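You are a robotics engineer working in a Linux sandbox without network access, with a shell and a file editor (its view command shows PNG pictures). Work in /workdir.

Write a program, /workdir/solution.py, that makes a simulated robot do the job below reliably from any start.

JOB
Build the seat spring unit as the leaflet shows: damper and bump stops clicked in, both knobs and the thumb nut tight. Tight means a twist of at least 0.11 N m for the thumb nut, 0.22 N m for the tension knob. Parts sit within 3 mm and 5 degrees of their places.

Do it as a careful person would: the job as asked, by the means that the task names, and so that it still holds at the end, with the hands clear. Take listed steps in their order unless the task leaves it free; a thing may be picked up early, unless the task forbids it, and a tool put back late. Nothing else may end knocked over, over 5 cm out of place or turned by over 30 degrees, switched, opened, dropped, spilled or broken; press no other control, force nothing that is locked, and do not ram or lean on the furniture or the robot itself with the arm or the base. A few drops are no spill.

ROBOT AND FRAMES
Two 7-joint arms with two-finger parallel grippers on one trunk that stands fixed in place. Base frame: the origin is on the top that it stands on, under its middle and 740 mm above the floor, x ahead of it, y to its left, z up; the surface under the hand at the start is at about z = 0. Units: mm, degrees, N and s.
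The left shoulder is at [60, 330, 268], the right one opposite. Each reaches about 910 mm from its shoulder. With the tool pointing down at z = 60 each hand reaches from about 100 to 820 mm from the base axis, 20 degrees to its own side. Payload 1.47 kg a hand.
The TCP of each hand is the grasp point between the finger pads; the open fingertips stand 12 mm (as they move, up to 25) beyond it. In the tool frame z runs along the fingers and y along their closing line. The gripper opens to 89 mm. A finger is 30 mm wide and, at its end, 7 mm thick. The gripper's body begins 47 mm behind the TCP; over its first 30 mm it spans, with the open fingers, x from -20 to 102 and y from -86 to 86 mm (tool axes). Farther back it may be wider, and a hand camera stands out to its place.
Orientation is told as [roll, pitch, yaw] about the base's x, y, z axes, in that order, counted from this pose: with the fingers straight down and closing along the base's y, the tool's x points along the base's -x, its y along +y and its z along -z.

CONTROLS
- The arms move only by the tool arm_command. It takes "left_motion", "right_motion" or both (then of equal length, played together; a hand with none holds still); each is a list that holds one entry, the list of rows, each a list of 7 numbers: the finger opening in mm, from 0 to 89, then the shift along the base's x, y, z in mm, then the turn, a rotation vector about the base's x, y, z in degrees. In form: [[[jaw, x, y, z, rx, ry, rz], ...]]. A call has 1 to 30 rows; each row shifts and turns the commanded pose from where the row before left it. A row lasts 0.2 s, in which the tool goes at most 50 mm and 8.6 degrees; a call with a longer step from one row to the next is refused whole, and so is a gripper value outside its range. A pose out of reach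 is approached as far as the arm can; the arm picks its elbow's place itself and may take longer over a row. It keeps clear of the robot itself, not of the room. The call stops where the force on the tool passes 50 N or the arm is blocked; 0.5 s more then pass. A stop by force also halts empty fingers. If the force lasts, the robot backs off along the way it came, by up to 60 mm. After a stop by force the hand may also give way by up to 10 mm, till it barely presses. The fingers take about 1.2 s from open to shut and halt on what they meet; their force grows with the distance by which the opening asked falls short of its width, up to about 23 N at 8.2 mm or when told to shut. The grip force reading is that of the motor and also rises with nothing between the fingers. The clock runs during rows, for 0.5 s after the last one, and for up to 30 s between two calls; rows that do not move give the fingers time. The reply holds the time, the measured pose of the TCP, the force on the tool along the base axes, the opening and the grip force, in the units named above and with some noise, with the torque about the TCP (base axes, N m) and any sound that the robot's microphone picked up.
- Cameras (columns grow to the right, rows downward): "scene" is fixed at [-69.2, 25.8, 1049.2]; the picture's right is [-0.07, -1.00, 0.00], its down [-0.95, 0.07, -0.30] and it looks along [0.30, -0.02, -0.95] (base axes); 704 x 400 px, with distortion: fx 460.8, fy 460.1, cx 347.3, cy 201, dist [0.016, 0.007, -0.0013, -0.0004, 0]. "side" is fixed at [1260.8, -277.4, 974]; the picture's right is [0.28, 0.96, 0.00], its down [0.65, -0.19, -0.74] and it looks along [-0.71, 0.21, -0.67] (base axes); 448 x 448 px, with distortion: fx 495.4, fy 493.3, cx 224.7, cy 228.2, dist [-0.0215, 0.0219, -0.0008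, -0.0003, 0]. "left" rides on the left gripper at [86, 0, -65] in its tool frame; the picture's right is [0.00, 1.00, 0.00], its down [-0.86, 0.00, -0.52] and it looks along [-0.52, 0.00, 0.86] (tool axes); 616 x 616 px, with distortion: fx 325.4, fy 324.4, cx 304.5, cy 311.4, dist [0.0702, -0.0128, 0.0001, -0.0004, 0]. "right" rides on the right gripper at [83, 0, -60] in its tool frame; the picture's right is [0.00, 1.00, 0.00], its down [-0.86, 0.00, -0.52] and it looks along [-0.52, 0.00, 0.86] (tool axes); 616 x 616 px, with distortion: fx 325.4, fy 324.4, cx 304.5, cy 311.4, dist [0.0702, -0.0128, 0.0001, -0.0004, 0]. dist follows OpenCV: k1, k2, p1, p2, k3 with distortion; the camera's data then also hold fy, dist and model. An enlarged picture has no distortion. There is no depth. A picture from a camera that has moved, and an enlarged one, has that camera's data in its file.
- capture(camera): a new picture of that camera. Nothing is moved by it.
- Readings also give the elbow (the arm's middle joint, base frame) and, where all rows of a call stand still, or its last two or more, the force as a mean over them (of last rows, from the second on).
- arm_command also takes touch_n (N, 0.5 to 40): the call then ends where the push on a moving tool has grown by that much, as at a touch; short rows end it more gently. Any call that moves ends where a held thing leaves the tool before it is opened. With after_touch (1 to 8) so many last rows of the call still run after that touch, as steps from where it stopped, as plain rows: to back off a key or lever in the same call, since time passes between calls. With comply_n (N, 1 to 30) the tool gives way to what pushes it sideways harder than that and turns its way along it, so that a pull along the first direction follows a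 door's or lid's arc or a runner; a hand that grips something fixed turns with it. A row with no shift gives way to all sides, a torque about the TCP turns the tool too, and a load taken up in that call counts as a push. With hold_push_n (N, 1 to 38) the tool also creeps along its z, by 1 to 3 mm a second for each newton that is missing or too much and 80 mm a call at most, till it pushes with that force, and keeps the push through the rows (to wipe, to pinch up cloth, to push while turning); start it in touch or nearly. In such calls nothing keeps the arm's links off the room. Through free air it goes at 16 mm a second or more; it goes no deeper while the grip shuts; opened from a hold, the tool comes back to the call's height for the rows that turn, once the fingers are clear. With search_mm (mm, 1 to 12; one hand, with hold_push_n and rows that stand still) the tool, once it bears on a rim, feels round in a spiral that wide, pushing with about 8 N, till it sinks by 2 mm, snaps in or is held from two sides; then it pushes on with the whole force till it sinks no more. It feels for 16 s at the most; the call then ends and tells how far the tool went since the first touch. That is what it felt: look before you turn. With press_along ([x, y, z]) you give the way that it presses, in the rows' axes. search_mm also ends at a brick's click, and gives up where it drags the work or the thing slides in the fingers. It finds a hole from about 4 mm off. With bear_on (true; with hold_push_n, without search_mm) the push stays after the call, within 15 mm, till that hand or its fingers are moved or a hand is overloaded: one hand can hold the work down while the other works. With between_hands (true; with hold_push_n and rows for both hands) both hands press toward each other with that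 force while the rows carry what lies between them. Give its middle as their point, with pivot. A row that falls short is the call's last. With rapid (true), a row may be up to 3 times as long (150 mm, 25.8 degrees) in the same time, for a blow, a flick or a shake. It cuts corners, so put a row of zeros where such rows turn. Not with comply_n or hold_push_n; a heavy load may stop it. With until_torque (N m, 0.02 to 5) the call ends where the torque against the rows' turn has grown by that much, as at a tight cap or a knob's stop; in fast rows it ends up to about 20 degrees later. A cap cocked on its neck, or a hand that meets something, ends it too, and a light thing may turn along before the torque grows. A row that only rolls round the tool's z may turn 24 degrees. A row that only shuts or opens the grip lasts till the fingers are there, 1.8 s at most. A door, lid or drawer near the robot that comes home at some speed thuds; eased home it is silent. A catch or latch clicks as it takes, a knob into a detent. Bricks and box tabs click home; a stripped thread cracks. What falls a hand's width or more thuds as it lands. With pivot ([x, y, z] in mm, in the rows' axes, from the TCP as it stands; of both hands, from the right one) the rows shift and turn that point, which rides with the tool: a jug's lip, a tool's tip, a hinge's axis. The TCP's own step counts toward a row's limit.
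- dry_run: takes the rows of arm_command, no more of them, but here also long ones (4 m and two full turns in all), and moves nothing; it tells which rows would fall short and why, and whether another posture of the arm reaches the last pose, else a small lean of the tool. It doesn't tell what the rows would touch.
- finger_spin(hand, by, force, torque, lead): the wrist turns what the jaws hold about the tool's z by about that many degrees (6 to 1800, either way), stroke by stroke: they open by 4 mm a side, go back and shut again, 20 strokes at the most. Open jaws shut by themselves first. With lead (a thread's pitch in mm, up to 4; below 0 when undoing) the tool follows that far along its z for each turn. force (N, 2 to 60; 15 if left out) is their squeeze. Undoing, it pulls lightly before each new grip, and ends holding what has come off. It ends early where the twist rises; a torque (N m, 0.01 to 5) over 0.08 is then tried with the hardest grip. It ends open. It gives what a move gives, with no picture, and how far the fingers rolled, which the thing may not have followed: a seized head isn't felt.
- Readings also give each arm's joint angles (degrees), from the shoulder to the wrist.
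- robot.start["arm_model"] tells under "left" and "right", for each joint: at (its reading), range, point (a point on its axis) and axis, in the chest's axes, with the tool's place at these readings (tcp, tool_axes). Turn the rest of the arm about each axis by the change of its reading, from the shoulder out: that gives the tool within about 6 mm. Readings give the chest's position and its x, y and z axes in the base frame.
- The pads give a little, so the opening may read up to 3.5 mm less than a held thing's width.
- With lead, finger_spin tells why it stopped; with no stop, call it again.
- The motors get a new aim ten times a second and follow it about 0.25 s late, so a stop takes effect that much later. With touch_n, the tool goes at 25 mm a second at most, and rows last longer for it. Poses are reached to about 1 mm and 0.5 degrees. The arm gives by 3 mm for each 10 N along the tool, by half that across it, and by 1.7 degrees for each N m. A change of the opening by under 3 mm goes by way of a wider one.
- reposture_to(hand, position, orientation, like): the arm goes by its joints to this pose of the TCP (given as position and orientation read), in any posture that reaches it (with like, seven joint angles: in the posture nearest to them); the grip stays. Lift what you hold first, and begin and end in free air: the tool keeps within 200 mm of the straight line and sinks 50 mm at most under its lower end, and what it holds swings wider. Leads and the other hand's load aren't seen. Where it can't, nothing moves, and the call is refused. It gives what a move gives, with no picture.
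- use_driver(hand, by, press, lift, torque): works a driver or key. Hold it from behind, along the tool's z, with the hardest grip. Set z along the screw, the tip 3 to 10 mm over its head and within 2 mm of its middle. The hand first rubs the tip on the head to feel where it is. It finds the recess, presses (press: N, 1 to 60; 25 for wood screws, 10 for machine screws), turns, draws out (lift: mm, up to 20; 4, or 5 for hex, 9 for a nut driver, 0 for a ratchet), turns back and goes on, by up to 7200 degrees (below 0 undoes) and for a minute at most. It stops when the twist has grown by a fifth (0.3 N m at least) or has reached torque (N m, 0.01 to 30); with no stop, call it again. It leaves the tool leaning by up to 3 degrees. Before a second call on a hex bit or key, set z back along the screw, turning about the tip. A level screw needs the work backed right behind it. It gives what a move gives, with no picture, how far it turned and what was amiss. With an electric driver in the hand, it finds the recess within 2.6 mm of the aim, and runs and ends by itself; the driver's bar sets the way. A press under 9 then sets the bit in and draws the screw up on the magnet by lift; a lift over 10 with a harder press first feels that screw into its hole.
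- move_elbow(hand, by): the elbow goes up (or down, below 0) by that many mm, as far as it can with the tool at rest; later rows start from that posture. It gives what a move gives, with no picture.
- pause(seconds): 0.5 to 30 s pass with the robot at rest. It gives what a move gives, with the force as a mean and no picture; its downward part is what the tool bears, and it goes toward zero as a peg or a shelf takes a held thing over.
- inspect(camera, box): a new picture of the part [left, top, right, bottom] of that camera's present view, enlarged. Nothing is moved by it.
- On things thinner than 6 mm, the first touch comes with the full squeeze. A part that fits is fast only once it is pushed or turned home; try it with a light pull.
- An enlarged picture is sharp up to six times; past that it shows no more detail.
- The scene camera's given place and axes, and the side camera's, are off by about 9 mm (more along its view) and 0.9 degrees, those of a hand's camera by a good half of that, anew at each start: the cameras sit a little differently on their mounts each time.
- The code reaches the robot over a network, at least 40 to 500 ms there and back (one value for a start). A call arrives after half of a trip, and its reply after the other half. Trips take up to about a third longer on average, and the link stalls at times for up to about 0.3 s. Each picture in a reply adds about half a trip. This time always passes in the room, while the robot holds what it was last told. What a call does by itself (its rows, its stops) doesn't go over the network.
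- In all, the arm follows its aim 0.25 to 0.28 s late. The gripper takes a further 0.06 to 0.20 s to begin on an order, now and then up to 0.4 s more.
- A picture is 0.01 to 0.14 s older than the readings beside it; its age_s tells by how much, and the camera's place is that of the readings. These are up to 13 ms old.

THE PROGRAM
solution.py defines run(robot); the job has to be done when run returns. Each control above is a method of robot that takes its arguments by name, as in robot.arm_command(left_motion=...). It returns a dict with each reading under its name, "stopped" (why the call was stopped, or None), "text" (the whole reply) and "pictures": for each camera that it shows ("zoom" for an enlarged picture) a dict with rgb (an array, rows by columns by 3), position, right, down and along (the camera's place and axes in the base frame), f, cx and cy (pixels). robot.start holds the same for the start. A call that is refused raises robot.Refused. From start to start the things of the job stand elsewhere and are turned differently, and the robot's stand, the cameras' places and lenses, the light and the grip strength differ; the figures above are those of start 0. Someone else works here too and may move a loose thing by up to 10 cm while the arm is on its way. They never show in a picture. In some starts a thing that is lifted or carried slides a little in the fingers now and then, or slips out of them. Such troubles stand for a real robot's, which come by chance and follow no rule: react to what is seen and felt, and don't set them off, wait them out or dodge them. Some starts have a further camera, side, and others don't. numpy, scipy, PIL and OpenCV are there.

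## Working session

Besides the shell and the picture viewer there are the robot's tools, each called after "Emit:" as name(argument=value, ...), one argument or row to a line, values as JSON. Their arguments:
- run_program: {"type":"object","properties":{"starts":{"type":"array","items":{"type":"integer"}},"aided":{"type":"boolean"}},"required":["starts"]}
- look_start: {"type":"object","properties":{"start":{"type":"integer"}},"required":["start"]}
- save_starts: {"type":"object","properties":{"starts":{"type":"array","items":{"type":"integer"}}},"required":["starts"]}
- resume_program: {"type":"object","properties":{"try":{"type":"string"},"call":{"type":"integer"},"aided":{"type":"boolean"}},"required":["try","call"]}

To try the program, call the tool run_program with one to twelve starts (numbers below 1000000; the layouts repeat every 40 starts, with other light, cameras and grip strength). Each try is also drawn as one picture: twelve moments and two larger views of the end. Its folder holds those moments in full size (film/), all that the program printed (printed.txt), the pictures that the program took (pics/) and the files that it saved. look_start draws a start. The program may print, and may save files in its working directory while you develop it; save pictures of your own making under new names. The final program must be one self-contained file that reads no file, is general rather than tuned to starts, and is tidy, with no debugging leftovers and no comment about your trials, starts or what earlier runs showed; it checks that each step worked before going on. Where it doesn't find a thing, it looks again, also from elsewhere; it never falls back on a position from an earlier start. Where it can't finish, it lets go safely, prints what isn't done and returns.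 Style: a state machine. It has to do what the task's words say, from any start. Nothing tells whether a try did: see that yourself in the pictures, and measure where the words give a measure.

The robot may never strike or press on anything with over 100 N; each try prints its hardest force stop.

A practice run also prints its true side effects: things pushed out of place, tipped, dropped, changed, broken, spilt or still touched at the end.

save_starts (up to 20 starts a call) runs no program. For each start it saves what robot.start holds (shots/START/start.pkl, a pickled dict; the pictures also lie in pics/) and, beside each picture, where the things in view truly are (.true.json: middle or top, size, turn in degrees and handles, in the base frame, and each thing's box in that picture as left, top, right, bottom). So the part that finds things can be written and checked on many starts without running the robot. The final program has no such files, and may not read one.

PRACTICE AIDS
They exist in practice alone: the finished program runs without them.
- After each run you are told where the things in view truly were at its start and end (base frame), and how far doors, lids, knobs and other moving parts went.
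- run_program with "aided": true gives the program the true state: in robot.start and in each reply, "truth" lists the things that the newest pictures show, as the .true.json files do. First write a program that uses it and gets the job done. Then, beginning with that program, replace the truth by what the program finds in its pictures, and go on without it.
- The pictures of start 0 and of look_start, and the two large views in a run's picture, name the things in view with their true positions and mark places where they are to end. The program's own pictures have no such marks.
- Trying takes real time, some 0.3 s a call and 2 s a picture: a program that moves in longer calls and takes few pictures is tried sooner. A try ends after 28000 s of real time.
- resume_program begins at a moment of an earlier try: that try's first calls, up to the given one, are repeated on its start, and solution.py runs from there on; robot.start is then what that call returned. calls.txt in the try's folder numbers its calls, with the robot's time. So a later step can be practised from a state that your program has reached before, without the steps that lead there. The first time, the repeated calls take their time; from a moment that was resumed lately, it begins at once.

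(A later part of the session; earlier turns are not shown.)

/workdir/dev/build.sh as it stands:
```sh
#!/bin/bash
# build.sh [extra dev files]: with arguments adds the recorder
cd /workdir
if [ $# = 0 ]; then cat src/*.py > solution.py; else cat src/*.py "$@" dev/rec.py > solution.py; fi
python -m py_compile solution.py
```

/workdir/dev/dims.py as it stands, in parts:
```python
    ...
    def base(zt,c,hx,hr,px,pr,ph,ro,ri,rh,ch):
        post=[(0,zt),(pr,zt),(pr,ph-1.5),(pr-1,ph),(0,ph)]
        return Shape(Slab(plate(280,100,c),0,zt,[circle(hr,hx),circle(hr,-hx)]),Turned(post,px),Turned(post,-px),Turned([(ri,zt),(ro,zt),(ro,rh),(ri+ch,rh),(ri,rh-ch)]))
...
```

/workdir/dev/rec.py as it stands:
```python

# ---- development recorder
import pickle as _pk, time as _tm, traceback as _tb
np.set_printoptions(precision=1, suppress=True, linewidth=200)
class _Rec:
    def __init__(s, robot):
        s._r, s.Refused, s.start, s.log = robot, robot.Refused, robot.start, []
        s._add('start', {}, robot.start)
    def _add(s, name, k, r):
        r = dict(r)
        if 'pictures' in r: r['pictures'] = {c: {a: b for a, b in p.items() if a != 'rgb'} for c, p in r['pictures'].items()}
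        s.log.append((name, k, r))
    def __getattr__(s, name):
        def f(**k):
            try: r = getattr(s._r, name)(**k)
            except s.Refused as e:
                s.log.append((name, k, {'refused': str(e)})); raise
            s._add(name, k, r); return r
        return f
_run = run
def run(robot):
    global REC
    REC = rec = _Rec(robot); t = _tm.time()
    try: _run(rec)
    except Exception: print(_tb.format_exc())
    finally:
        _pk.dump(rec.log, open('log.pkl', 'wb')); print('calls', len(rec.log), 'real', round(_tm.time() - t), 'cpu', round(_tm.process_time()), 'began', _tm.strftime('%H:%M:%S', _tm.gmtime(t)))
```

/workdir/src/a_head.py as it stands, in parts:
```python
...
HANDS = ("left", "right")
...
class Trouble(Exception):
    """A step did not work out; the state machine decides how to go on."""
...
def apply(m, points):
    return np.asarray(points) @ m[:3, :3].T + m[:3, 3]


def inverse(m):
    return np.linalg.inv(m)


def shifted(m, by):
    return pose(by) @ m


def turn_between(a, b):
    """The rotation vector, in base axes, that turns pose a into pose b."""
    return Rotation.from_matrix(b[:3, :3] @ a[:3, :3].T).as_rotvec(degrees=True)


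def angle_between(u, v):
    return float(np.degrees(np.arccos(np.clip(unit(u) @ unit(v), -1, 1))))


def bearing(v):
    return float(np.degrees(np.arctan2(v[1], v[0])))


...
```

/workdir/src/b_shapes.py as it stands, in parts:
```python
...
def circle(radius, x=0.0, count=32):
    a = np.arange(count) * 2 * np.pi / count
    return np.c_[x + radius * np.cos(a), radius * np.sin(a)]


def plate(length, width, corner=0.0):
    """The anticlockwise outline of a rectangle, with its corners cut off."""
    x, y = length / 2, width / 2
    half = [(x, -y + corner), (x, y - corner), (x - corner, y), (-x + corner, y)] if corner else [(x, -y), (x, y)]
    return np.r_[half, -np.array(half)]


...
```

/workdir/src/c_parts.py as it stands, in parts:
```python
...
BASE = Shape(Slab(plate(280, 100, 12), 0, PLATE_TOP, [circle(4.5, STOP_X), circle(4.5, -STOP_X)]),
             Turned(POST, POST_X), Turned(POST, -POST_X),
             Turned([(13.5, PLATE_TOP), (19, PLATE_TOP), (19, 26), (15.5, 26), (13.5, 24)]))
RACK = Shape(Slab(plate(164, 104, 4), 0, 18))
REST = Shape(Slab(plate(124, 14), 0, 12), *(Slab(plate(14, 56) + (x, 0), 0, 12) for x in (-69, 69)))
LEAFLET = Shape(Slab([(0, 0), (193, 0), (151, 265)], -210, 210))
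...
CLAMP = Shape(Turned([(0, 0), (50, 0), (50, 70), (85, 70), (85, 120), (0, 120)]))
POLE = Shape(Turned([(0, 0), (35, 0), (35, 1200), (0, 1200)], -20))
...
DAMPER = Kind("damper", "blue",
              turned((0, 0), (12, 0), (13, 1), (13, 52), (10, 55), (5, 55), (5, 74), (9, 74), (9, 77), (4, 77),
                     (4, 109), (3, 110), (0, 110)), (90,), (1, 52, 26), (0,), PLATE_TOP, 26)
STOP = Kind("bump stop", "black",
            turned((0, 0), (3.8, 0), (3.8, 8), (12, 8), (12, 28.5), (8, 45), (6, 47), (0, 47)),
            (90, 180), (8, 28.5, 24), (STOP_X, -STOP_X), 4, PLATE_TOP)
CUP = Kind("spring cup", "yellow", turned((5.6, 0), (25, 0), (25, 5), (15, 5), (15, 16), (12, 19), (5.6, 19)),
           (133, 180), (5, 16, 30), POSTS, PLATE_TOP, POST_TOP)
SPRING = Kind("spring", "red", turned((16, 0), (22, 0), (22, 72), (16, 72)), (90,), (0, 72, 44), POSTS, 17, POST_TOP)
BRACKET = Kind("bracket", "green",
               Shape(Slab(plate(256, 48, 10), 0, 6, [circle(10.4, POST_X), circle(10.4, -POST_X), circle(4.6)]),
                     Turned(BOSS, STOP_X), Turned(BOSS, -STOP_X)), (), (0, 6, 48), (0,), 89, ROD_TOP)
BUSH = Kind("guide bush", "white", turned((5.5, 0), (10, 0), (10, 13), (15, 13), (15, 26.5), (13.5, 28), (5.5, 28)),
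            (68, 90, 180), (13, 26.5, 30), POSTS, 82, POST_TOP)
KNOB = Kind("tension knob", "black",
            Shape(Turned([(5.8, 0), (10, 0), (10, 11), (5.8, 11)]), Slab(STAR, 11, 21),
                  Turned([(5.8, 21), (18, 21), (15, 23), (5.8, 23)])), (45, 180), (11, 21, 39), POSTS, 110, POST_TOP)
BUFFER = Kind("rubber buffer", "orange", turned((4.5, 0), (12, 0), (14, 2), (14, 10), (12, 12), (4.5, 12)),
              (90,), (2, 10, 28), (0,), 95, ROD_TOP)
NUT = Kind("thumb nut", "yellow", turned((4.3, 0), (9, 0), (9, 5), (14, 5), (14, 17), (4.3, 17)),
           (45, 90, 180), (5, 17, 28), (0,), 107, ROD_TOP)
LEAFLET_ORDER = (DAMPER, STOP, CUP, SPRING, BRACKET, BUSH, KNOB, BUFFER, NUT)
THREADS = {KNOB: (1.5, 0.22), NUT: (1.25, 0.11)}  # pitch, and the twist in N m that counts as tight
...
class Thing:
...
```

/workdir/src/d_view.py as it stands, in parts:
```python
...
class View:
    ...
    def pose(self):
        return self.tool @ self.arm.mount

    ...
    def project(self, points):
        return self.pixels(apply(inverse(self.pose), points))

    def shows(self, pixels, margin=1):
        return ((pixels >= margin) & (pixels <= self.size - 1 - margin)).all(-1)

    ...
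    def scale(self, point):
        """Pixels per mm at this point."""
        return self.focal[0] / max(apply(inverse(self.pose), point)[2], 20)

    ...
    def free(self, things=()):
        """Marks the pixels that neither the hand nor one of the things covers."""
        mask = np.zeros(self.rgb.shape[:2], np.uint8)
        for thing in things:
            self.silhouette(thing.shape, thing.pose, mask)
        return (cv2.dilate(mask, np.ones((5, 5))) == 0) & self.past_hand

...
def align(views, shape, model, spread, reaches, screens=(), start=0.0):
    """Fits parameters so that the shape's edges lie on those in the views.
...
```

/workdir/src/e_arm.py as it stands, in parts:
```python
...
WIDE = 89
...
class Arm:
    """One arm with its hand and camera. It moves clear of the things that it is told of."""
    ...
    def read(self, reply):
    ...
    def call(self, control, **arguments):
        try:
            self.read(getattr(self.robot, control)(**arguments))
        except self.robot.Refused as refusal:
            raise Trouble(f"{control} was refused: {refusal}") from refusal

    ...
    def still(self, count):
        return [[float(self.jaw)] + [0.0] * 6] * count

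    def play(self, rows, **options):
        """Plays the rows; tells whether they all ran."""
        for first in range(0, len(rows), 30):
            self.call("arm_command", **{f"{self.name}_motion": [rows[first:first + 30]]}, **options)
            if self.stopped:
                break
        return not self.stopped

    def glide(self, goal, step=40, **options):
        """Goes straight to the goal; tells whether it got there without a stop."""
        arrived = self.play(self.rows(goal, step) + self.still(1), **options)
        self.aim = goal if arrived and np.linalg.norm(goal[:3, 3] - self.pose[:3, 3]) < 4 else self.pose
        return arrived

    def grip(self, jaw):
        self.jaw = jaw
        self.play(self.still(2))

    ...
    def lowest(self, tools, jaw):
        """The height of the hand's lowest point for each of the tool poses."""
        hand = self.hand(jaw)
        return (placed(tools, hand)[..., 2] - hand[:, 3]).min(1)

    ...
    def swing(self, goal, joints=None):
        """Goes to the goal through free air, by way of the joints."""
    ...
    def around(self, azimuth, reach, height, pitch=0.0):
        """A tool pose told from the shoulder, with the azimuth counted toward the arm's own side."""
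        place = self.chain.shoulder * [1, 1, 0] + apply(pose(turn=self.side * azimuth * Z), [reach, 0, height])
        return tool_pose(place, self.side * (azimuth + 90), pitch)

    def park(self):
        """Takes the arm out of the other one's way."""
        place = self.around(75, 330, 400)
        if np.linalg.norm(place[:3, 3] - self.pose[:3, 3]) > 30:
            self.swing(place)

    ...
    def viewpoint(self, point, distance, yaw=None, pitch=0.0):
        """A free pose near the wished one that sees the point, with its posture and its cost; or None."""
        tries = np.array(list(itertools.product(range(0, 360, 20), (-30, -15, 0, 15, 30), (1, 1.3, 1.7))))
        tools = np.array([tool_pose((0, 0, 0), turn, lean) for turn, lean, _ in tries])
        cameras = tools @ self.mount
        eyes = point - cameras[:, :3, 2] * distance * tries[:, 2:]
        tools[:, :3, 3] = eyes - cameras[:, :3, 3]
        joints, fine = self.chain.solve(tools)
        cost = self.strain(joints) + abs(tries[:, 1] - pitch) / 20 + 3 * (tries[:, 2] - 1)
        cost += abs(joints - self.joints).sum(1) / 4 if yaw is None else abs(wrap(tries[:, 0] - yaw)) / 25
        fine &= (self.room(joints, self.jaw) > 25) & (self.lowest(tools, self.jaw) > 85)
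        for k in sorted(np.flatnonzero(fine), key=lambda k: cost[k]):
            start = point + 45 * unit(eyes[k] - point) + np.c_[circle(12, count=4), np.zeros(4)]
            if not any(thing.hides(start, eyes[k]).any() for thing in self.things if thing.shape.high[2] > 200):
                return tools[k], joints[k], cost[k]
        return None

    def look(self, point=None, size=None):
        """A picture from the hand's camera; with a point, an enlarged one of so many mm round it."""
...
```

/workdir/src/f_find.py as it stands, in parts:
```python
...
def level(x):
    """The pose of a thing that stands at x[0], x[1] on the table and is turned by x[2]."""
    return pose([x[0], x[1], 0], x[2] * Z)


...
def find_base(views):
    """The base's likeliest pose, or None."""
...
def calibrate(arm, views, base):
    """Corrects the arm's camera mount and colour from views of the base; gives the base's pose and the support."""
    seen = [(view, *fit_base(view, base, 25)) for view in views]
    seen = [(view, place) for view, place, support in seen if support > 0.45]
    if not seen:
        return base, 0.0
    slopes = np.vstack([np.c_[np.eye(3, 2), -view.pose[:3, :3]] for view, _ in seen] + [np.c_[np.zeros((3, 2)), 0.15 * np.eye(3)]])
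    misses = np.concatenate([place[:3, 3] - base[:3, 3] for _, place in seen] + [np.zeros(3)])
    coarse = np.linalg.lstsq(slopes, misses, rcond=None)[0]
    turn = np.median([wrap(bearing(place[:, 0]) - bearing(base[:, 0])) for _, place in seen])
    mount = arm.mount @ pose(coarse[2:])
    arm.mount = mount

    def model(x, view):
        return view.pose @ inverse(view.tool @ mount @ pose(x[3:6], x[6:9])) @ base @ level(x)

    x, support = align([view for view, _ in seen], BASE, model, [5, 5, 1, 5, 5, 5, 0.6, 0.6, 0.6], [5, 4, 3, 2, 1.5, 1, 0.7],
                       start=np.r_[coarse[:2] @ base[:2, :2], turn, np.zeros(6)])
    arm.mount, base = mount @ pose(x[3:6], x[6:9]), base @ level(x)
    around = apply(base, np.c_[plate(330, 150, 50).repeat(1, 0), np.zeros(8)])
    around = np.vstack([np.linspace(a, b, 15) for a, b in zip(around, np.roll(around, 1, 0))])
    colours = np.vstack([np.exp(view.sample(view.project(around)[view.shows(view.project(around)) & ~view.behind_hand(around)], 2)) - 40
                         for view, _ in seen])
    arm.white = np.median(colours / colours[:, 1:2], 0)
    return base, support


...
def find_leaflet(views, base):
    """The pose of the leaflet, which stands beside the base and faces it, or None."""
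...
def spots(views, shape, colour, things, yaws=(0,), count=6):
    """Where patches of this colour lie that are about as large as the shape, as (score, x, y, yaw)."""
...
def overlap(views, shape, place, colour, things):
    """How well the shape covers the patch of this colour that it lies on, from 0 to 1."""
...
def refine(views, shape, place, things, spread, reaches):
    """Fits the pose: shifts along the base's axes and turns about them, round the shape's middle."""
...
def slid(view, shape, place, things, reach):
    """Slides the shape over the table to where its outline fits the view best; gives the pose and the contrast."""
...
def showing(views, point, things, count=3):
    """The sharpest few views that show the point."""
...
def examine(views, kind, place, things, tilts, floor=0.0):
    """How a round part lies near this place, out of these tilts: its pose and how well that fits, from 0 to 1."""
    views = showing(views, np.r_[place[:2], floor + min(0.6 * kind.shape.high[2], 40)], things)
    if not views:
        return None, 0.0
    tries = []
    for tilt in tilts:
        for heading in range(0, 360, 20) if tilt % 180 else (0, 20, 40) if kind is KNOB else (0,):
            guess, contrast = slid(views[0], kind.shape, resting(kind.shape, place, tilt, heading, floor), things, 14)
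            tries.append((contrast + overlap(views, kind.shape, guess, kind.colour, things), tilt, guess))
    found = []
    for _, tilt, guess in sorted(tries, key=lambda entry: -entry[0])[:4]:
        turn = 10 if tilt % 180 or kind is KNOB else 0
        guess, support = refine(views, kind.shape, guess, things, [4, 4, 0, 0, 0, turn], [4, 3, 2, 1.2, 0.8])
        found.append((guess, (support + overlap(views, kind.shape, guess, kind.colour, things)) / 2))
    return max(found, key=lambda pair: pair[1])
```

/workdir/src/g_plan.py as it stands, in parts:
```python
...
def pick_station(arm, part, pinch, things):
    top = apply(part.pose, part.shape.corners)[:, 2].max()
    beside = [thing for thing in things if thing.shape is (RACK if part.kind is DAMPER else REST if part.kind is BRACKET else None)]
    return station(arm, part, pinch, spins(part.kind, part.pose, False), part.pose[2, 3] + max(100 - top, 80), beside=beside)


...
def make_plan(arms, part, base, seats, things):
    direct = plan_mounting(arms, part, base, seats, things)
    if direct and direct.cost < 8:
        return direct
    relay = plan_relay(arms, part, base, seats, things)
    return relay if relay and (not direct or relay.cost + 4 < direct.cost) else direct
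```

View /workdir/start0/pics/000_scene.png

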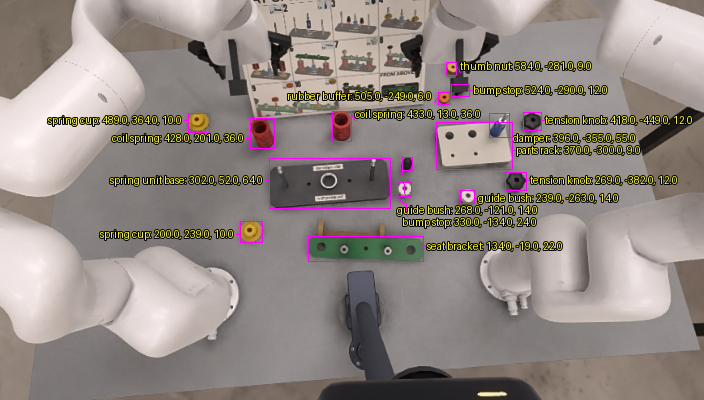

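View /workdir/pics/layouts.png

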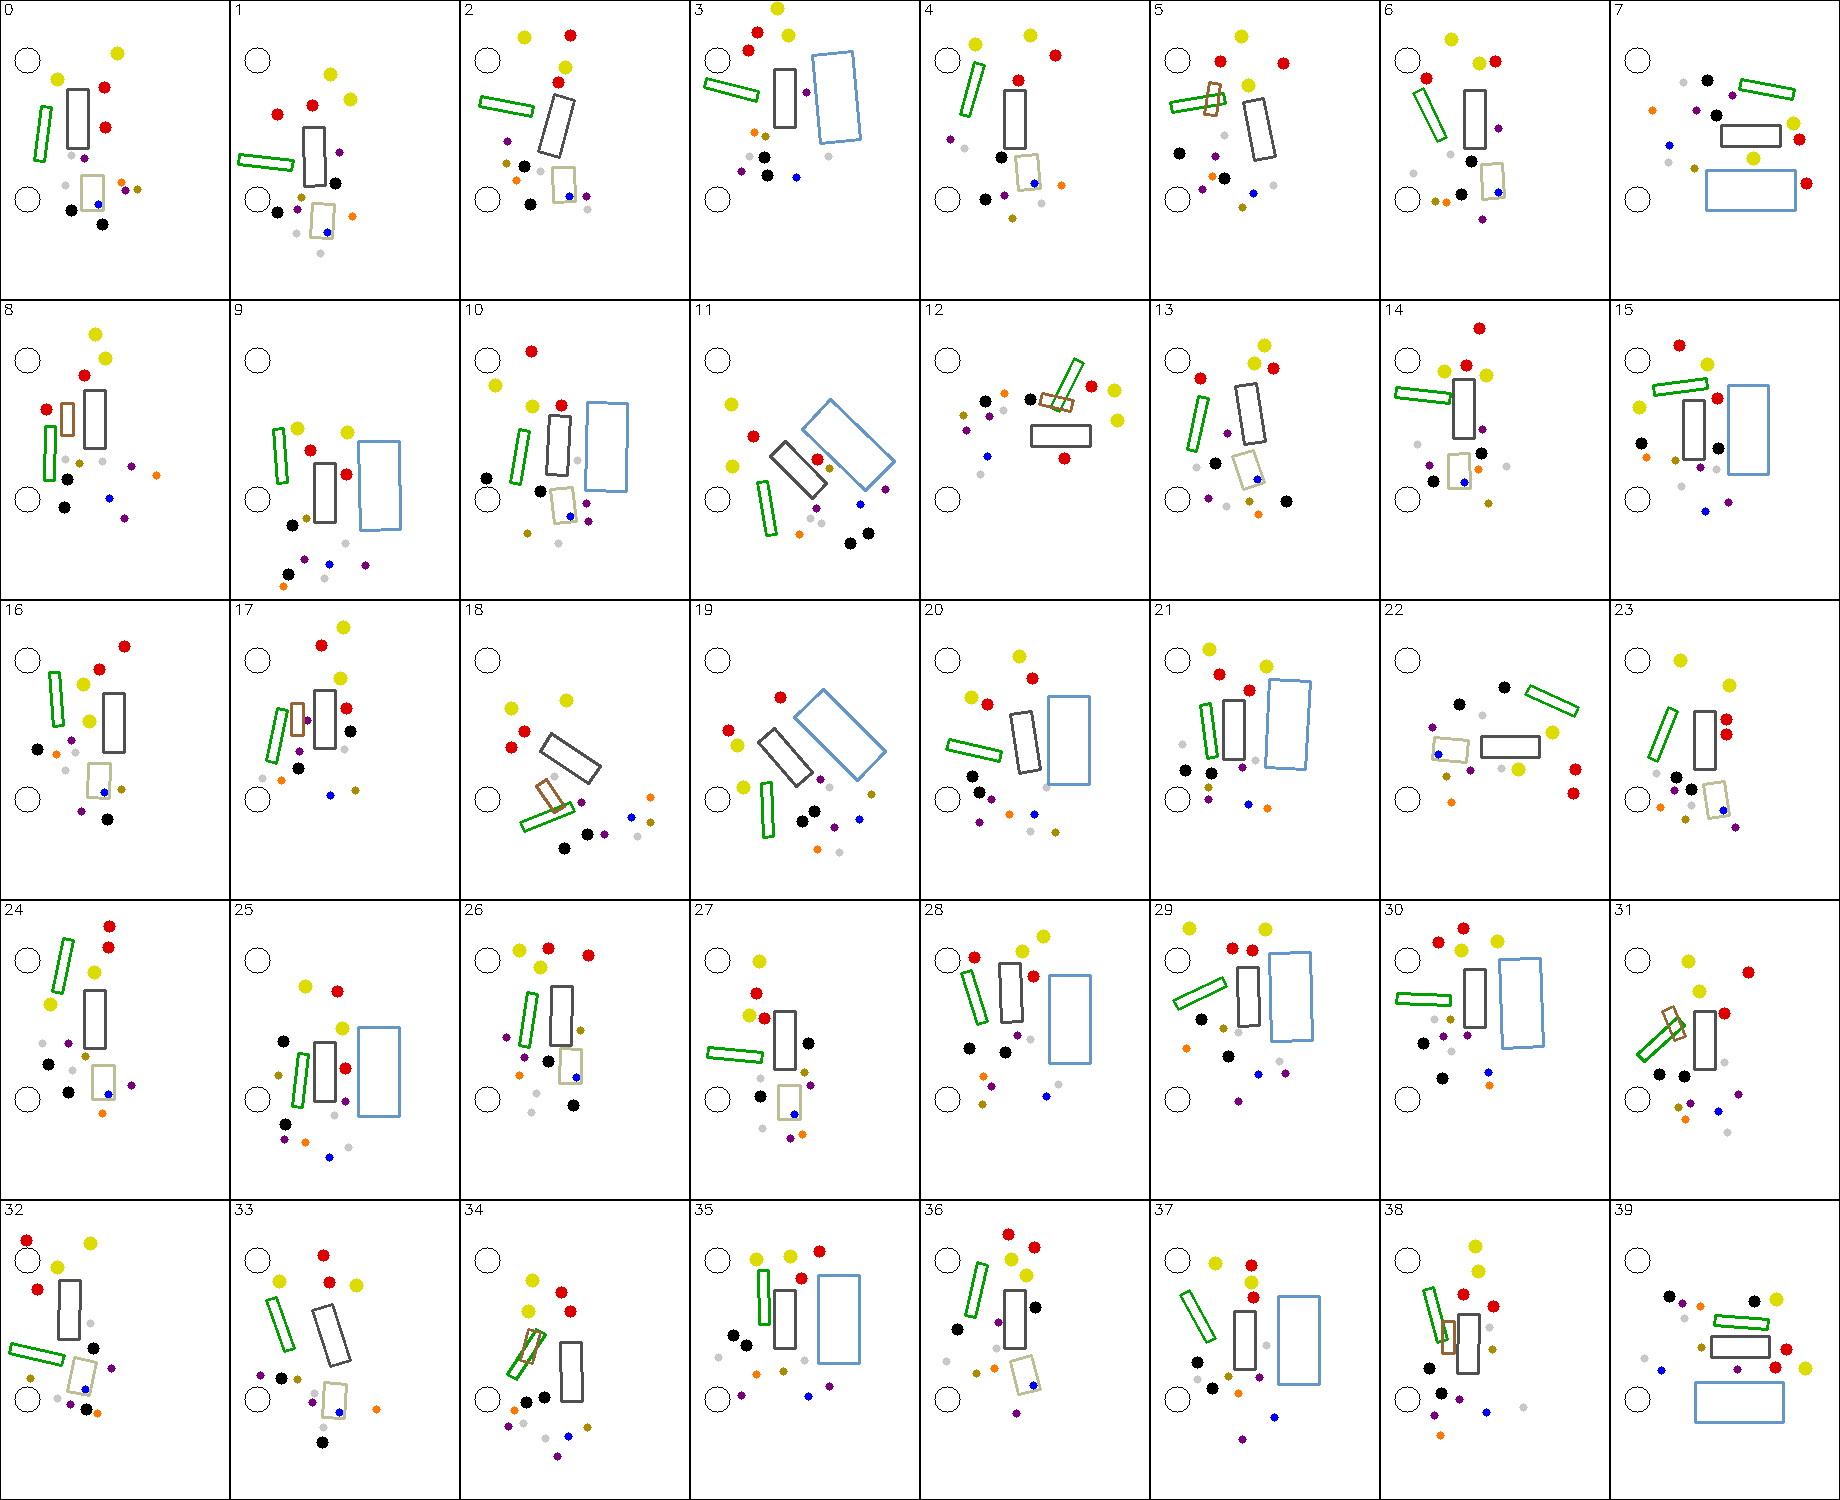

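```bash
cd /workdir
python - <<'E'
import re
p='src/f_find.py'; s=open(p).read()
s=s.replace("plate(330, 150, 50).repeat(1, 0)","plate(330, 150, 50)")
s=s.replace("found.append((guess, (support + overlap(views, kind.shape, guess, kind.colour, things)) / 2))",
"found.append((guess, np.sqrt(support * overlap(views, kind.shape, guess, kind.colour, things))))")
s+='''

def examine_bracket(views, place, things):
    """How the bracket lies near this pose, flat or tilted on its rest: its pose and how well that fits."""
    shape = BRACKET.shape
    views = showing(views, apply(place, shape.middle), things)
    if not views:
        return None, 0.0
    found = []
    for along, roll in itertools.product((0, -12, 12), (0, -20, 20)):
        guess = level([*apply(place, along * X)[:2], bearing(place[:, 0])]) @ pose(turn=roll * X)
        guess, _ = slid(views[0], shape, shifted(guess, (4 + abs(roll) / 3) * Z), things, 8)
        guess, support = refine(views, shape, guess, things, [6, 6, 5, 8, 8, 4], [8, 6, 4, 3, 2, 1.2])
        found.append((guess, np.sqrt(support * overlap(views, shape, guess, BRACKET.colour, things))))
    return max(found, key=lambda pair: pair[1])


def on_table(views, place, things):
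    """Whether the table's grey lies round this place."""
    ring = np.c_[np.r_[circle(40), circle(55)] + place[:2], np.zeros(64)]
    grey = []
    for view in showing(views, np.r_[place[:2], 10], things):
        pixels = view.project(ring)
        columns, rows = pixels[view.shows(pixels)].astype(int).T
        _, saturation, value = (layer[rows, columns] for layer in view.hsv)
        grey += list(((saturation < 0.07) & (abs(value - 0.9) < 0.3))[view.free(things)[rows, columns]])
    return np.sum(grey) > 0.4 * len(grey)


def find_furniture(views, name, shape, colour, things):
    """The rack or the bracket's rest as a thing, or None."""
    found = []
    for _, *x in spots(views, shape, colour, things, np.arange(0, 180, 5), 3):
        near = showing(views, level(x)[:3, 3] + 10 * Z, things)
        place, support = refine(near, shape, level(x), things, [8, 8, 0, 0, 0, 5], [10, 7, 5, 3, 2])
        found.append((np.sqrt(support * overlap(near, shape, place, colour, things)), Thing(name, shape, place)))
    score, thing = max(found, key=lambda pair: pair[0], default=(0, None))
    return thing if score > 0.4 else None


def find_parts(views, kind, count, things):
    """Up to so many loose parts of this kind, the likeliest first."""
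    screens = [thing for thing in things if not (kind is DAMPER and thing.shape is RACK)]
    found = []
    for _, *x in spots(views, kind.shape, kind.colour, screens, np.arange(0, 180, 5) if kind is BRACKET else (0,),
                       2 if kind is BRACKET else 6):
        if kind is BRACKET:
            place, score = examine_bracket(views, level(x), screens)
        elif kind is DAMPER or on_table(views, x, screens):
            place, score = examine(views, kind, np.array(x), screens, (0,))
            if 0.15 < score < 0.7:
                place, score = examine(views, kind, np.array(x), screens, (0, *kind.tilts))
        else:
            continue
        if score > 0.35:
            found.append((score, Thing(kind.name, kind.shape, place, kind)))
    parts = []
    for score, part in sorted(found, key=lambda pair: -pair[0]):
        if all(np.linalg.norm(part.middle - other.middle) > 1.5 * kind.shape.high[1] for other in parts):
            part.score = score
            parts.append(part)
    return parts[:count]
'''
open(p,'w').write(s)
p='src/e_arm.py'; s=open(p).read()
s=s.replace("(self.lowest(tools, self.jaw) > 85)","(self.lowest(tools, self.jaw) > 125)")
open(p,'w').write(s)
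E
cat > src/h_job.py <<'E'


# ---------------------------------------------------------------- the job

class Job:
    """The state machine. Each state is a method that gives the next state, or None at the end."""

    def __init__(self, robot):
        self.robot = robot
        self.things = [Thing("clamp", CLAMP, pose()), Thing("pole", POLE, pose())]
        self.arms = [Arm(robot, name, self.things) for name in HANDS]
        self.arms[0].other, self.arms[1].other = self.arms[::-1]
        self.base, self.part, self.plan, self.views = None, None, None, []

    def run(self):
        state = self.survey
        while state:
            state = state()

    # What is known

    def parts(self, kind):
        return [thing for thing in self.things if thing.kind is kind]

    def free_seats(self, kind):
        return [seat for seat in kind.seats if all(part.seat != seat for part in self.parts(kind))]

    def others(self, *these):
        return [thing for thing in self.things if thing not in these]

    def seat_pose(self, kind, seat):
        return self.base.pose @ pose([seat, 0, kind.height])

    def look_from(self, arm, viewpoint):
        arm.other.park()
        arm.swing(*viewpoint[:2])
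        self.views.append(arm.look())

    # States: getting to know the table

    def survey(self):
        for arm in self.arms:
            arm.glide(shifted(arm.pose, max(0, 380 - arm.pose[2, 3]) * Z))
        for azimuths in ((-45, -10), (25, 60)):
            for arm, azimuth in itertools.product(self.arms, azimuths):
                self.look_from(arm, [arm.around(azimuth, 470, 390, 15)])
            place = find_base(self.views)
            if place is not None:
                break
        else:
            raise Trouble("the base is nowhere to be seen")
        for arm in self.arms:
            place, _ = calibrate(arm, [view for view in self.views if view.arm is arm], place)
        self.base = Thing("base", BASE, place)
        self.things += [self.base, Thing("leaflet", LEAFLET, find_leaflet(self.views, place))]
        return self.calibrate_cameras

    def calibrate_cameras(self):
        for arm in self.arms[::-1]:
            for yaw in (45, 135, 225, 315):
                viewpoint = arm.viewpoint(apply(self.base.pose, 30 * Z), 270, bearing(self.base.pose[:, 0]) + yaw)
                if viewpoint and np.linalg.norm(viewpoint[0] - arm.pose) > 20:
                    self.look_from(arm, viewpoint)
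            self.base.pose, support = calibrate(arm, [view for view in self.views if view.arm is arm], self.base.pose)
            note("calibrated", arm.name, round(support, 2), self.base.pose[:3, 3], bearing(self.base.pose[:, 0]))
        return self.take_stock

    def take_stock(self):
        points = [apply(self.base.pose, [x, y, 10]) for x in range(-500, 501, 200) for y in (-330, -150, 150, 330)]
        points.sort(key=lambda point: np.linalg.norm(point - self.base.middle))
        while True:
            self.spot_things()
            missing = [kind.name for kind in LEAFLET_ORDER if len(self.parts(kind)) < len(kind.seats)]
            note("missing", missing)
            if not missing:
                return self.choose
            looks = 0
            while points and looks < 3:
                point = points.pop(0)
                if point[0] < -50 or any(view.scale(point) > 0.62 for view in showing(self.views, point, self.things)):
                    continue
                found = [(arm.viewpoint(point, 380), arm) for arm in self.arms]
                found = [pair for pair in found if pair[0]]
                if found:
                    viewpoint, arm = min(found, key=lambda pair: pair[0][2])
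                    self.look_from(arm, viewpoint)
                    looks += 1
            if not looks:
                raise Trouble("not found: " + ", ".join(missing))

    def spot_things(self):
        for item in (("rack", RACK, "white"), BRACKET, ("rest", REST, "wood"),
                     SPRING, CUP, DAMPER, BUFFER, KNOB, STOP, NUT, BUSH):
            if isinstance(item, Kind):
                count = len(item.seats) - len(self.parts(item))
                found = find_parts(self.views, item, count, self.things) if count else []
            elif all(thing.name != item[0] for thing in self.things):
                found = [thing for thing in [find_furniture(self.views, *item, self.things)] if thing]
            else:
                found = []
            self.things += found
            for thing in found:
                note("found", thing.name, thing.middle, round(angle_between(thing.pose[:3, 2], Z)), round(getattr(thing, "score", 0), 2))

    # States: one part

    def choose(self):
        kind = next((kind for kind in LEAFLET_ORDER if self.free_seats(kind)), None)
        if kind is None:
            return self.finish
        plans = [(make_plan(self.arms, part, self.base, self.free_seats(kind), self.things), part)
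                 for part in self.parts(kind) if part.seat is None]
        plans = [pair for pair in plans if pair[0]]
        if not plans:
            raise Trouble(f"no way to take the {kind.name}")
        self.plan, self.part = min(plans, key=lambda pair: pair[0].cost + 4 * (pair[0].seat is None))
        note("plan", kind.name, self.plan.arm.name, self.plan.seat, round(self.plan.cost, 1), "lean", round(angle_between(self.plan.pinch.hold[:3, 2], -Z)), "drop", self.plan.place.drop)
        return self.approach

    def approach(self):
        plan, part, arm = self.plan, self.part, self.plan.arm
        arm.other.park()
        arm.grip(min(plan.pinch.width + GAP, WIDE))
        arm.swing(shifted(plan.pick.tool, plan.pick.rise * Z), plan.pick.joints)
        screens = [thing for thing in self.others(part)]
        if part.kind is BRACKET:
            place, score = refine([arm.look()], part.shape, part.pose, screens, [3, 3, 3, 4, 4, 2], [5, 3, 2, 1.2, 0.8])
        else:
            place, score = examine([arm.look(part.middle, 2 * part.shape.radius + 40)], part.kind, part.middle, screens, (0, *part.kind.tilts))
        note("seen", place[:3, 3], place[:3, 3] - part.pose[:3, 3], round(angle_between(place[:3, 2], Z)), round(score, 2))
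        part.pose = place
        plan.pick = pick_station(arm, part, plan.pinch, self.things)
        return self.pick

    def pick(self):
        plan, part, arm = self.plan, self.part, self.plan.arm
        arm.swing(shifted(plan.pick.tool, plan.pick.rise * Z), plan.pick.joints)
        if not arm.glide(plan.pick.tool, touch_n=6):
            raise Trouble("the fingers met something")
        arm.settle()
        arm.grip(0)
        arm.load, arm.hold = part, inverse(arm.pose) @ part.pose
        arm.hold[1, 3] = plan.pinch.hold[1, 3]
        note("gripped", arm.width, arm.force)
        arm.glide(shifted(arm.aim, plan.pick.rise * Z))
        return self.carry

    def carry(self):
        plan, part, arm = self.plan, self.part, self.plan.arm
        arm.swing(shifted(plan.place.tool, plan.place.rise * Z), plan.place.joints)
        return self.set_down if plan.seat is None else self.mount

    def set_down(self):
        plan, part, arm = self.plan, self.part, self.plan.arm
        arm.glide(shifted(plan.place.tool, -2 * Z), touch_n=2)
        self.let_go()
        return self.choose

    def let_go(self):
        plan, arm = self.plan, self.plan.arm
        arm.load = None
        arm.grip(plan.pinch.width + GAP)
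        arm.glide(shifted(arm.pose, (plan.place.tool[2, 3] + plan.place.rise - arm.pose[2, 3]) * Z))

    def mount(self):
        plan, part, arm = self.plan, self.part, self.plan.arm
        kind = part.kind
        view = arm.look()
        place, support = refine([view], BASE, self.base.pose, self.others(self.base), [2, 2, 0, 0, 0, 0.5], [3, 2, 1.2, 0.8])
        note("base", place[:3, 3] - self.base.pose[:3, 3], turn_between(self.base.pose, place)[2].round(2), round(support, 2))
        self.base.pose = place
        if kind is not BRACKET:
            view = arm.look(part.middle, 2 * part.shape.radius + 30)
        x, support = align([view], part.shape, lambda x, v: v.tool @ pose(x[:3], x[3:]) @ arm.hold, [2, 0.5, 2, 1, 3, 1], [3, 2, 1.2, 0.8, 0.5])
        note("held", x, round(support, 2), arm.width)
        seat = self.seat_pose(kind, plan.seat)
        spin = bearing((inverse(seat) @ plan.place.tool @ plan.pinch.hold)[:, 0])
        tool = seat @ pose(turn=spin * Z) @ inverse(arm.hold)
        arm.glide(shifted(tool, (kind.entry - kind.height + 4) * Z))
        arm.settle()
        note("over", (inverse(seat) @ part.pose)[:3, 3])
        depth = plan.place.drop or -2
        arrived = arm.glide(shifted(tool, depth * Z), touch_n=5)
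        note("down", (inverse(seat) @ part.pose)[:3, 3], arm.force, arm.stopped)
        if kind in THREADS:
            pitch, tight = THREADS[kind]
            for _ in range(5):
                arm.load = None
                arm.call("finger_spin", hand=arm.name, by=1800, torque=1.3 * tight, lead=pitch)
                note("spin", (inverse(seat) @ arm.pose @ arm.hold)[:3, 3], arm.text[:400])
                if (inverse(seat) @ arm.pose @ arm.hold)[2, 3] < 1:
                    break
            arm.aim = arm.pose
        elif kind in (DAMPER, STOP) or (not arrived and part.pose[2, 3] > seat[2, 3] + depth + 4):
            arm.play(arm.still(5), hold_push_n=25 if kind in (DAMPER, STOP) else 8, search_mm=4, press_along=[0, 0, -1])
            arm.aim = arm.pose
            note("pushed", (inverse(seat) @ part.pose)[:3, 3], arm.force, arm.text[:400])
            if kind not in (DAMPER, STOP):
                arm.glide(shifted(arm.pose, (seat[2, 3] + depth - part.pose[2, 3]) * Z), touch_n=5)
                note("down", (inverse(seat) @ part.pose)[:3, 3], arm.force, arm.stopped)
        self.let_go()
        part.pose, part.seat = seat @ pose(turn=spin * Z), plan.seat
        view = arm.look() if kind is BRACKET else arm.look(part.middle, 2 * part.shape.radius + 40)
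        place, support = refine([view], part.shape, part.pose, self.others(part), [0.3, 0.3, 4, 0, 0, 20 * (kind is KNOB)], [5, 3, 2, 1.2, 0.8])
        note("check", place[:3, 3] - part.pose[:3, 3], round(support, 2))
        return self.choose

    def finish(self):
        for arm in self.arms:
            arm.park()


def run(robot):
    Job(robot).run()
E
python - <<'E'
p='/workdir/src/e_arm.py'; s=open(p).read()
s=s.replace('''    def grip(self, jaw):''','''    def settle(self):
        """Makes up for what the tool is off its aim."""
        miss = self.aim[:3, 3] - self.pose[:3, 3]
        if np.linalg.norm(miss[:2]) > 0.6:
            self.play([[float(self.jaw), miss[0], miss[1], 0, 0, 0, 0]] + self.still(1))

    def grip(self, jaw):''')
open(p,'w').write(s)
E
cat > dev/dbg.py <<'E'

def note(*a):
    clock = next((r['clock'] for _, _, r in REC.log[::-1] if 'clock' in r), 0)
    print(f"[{len(REC.log)-1} {clock:.0f}s]", *[round(float(x), 2) if isinstance(x, (float, np.floating)) else x for x in a], flush=True)
E
dev/build.sh dev/dbg.py && echo ok
```

```text
ok
```

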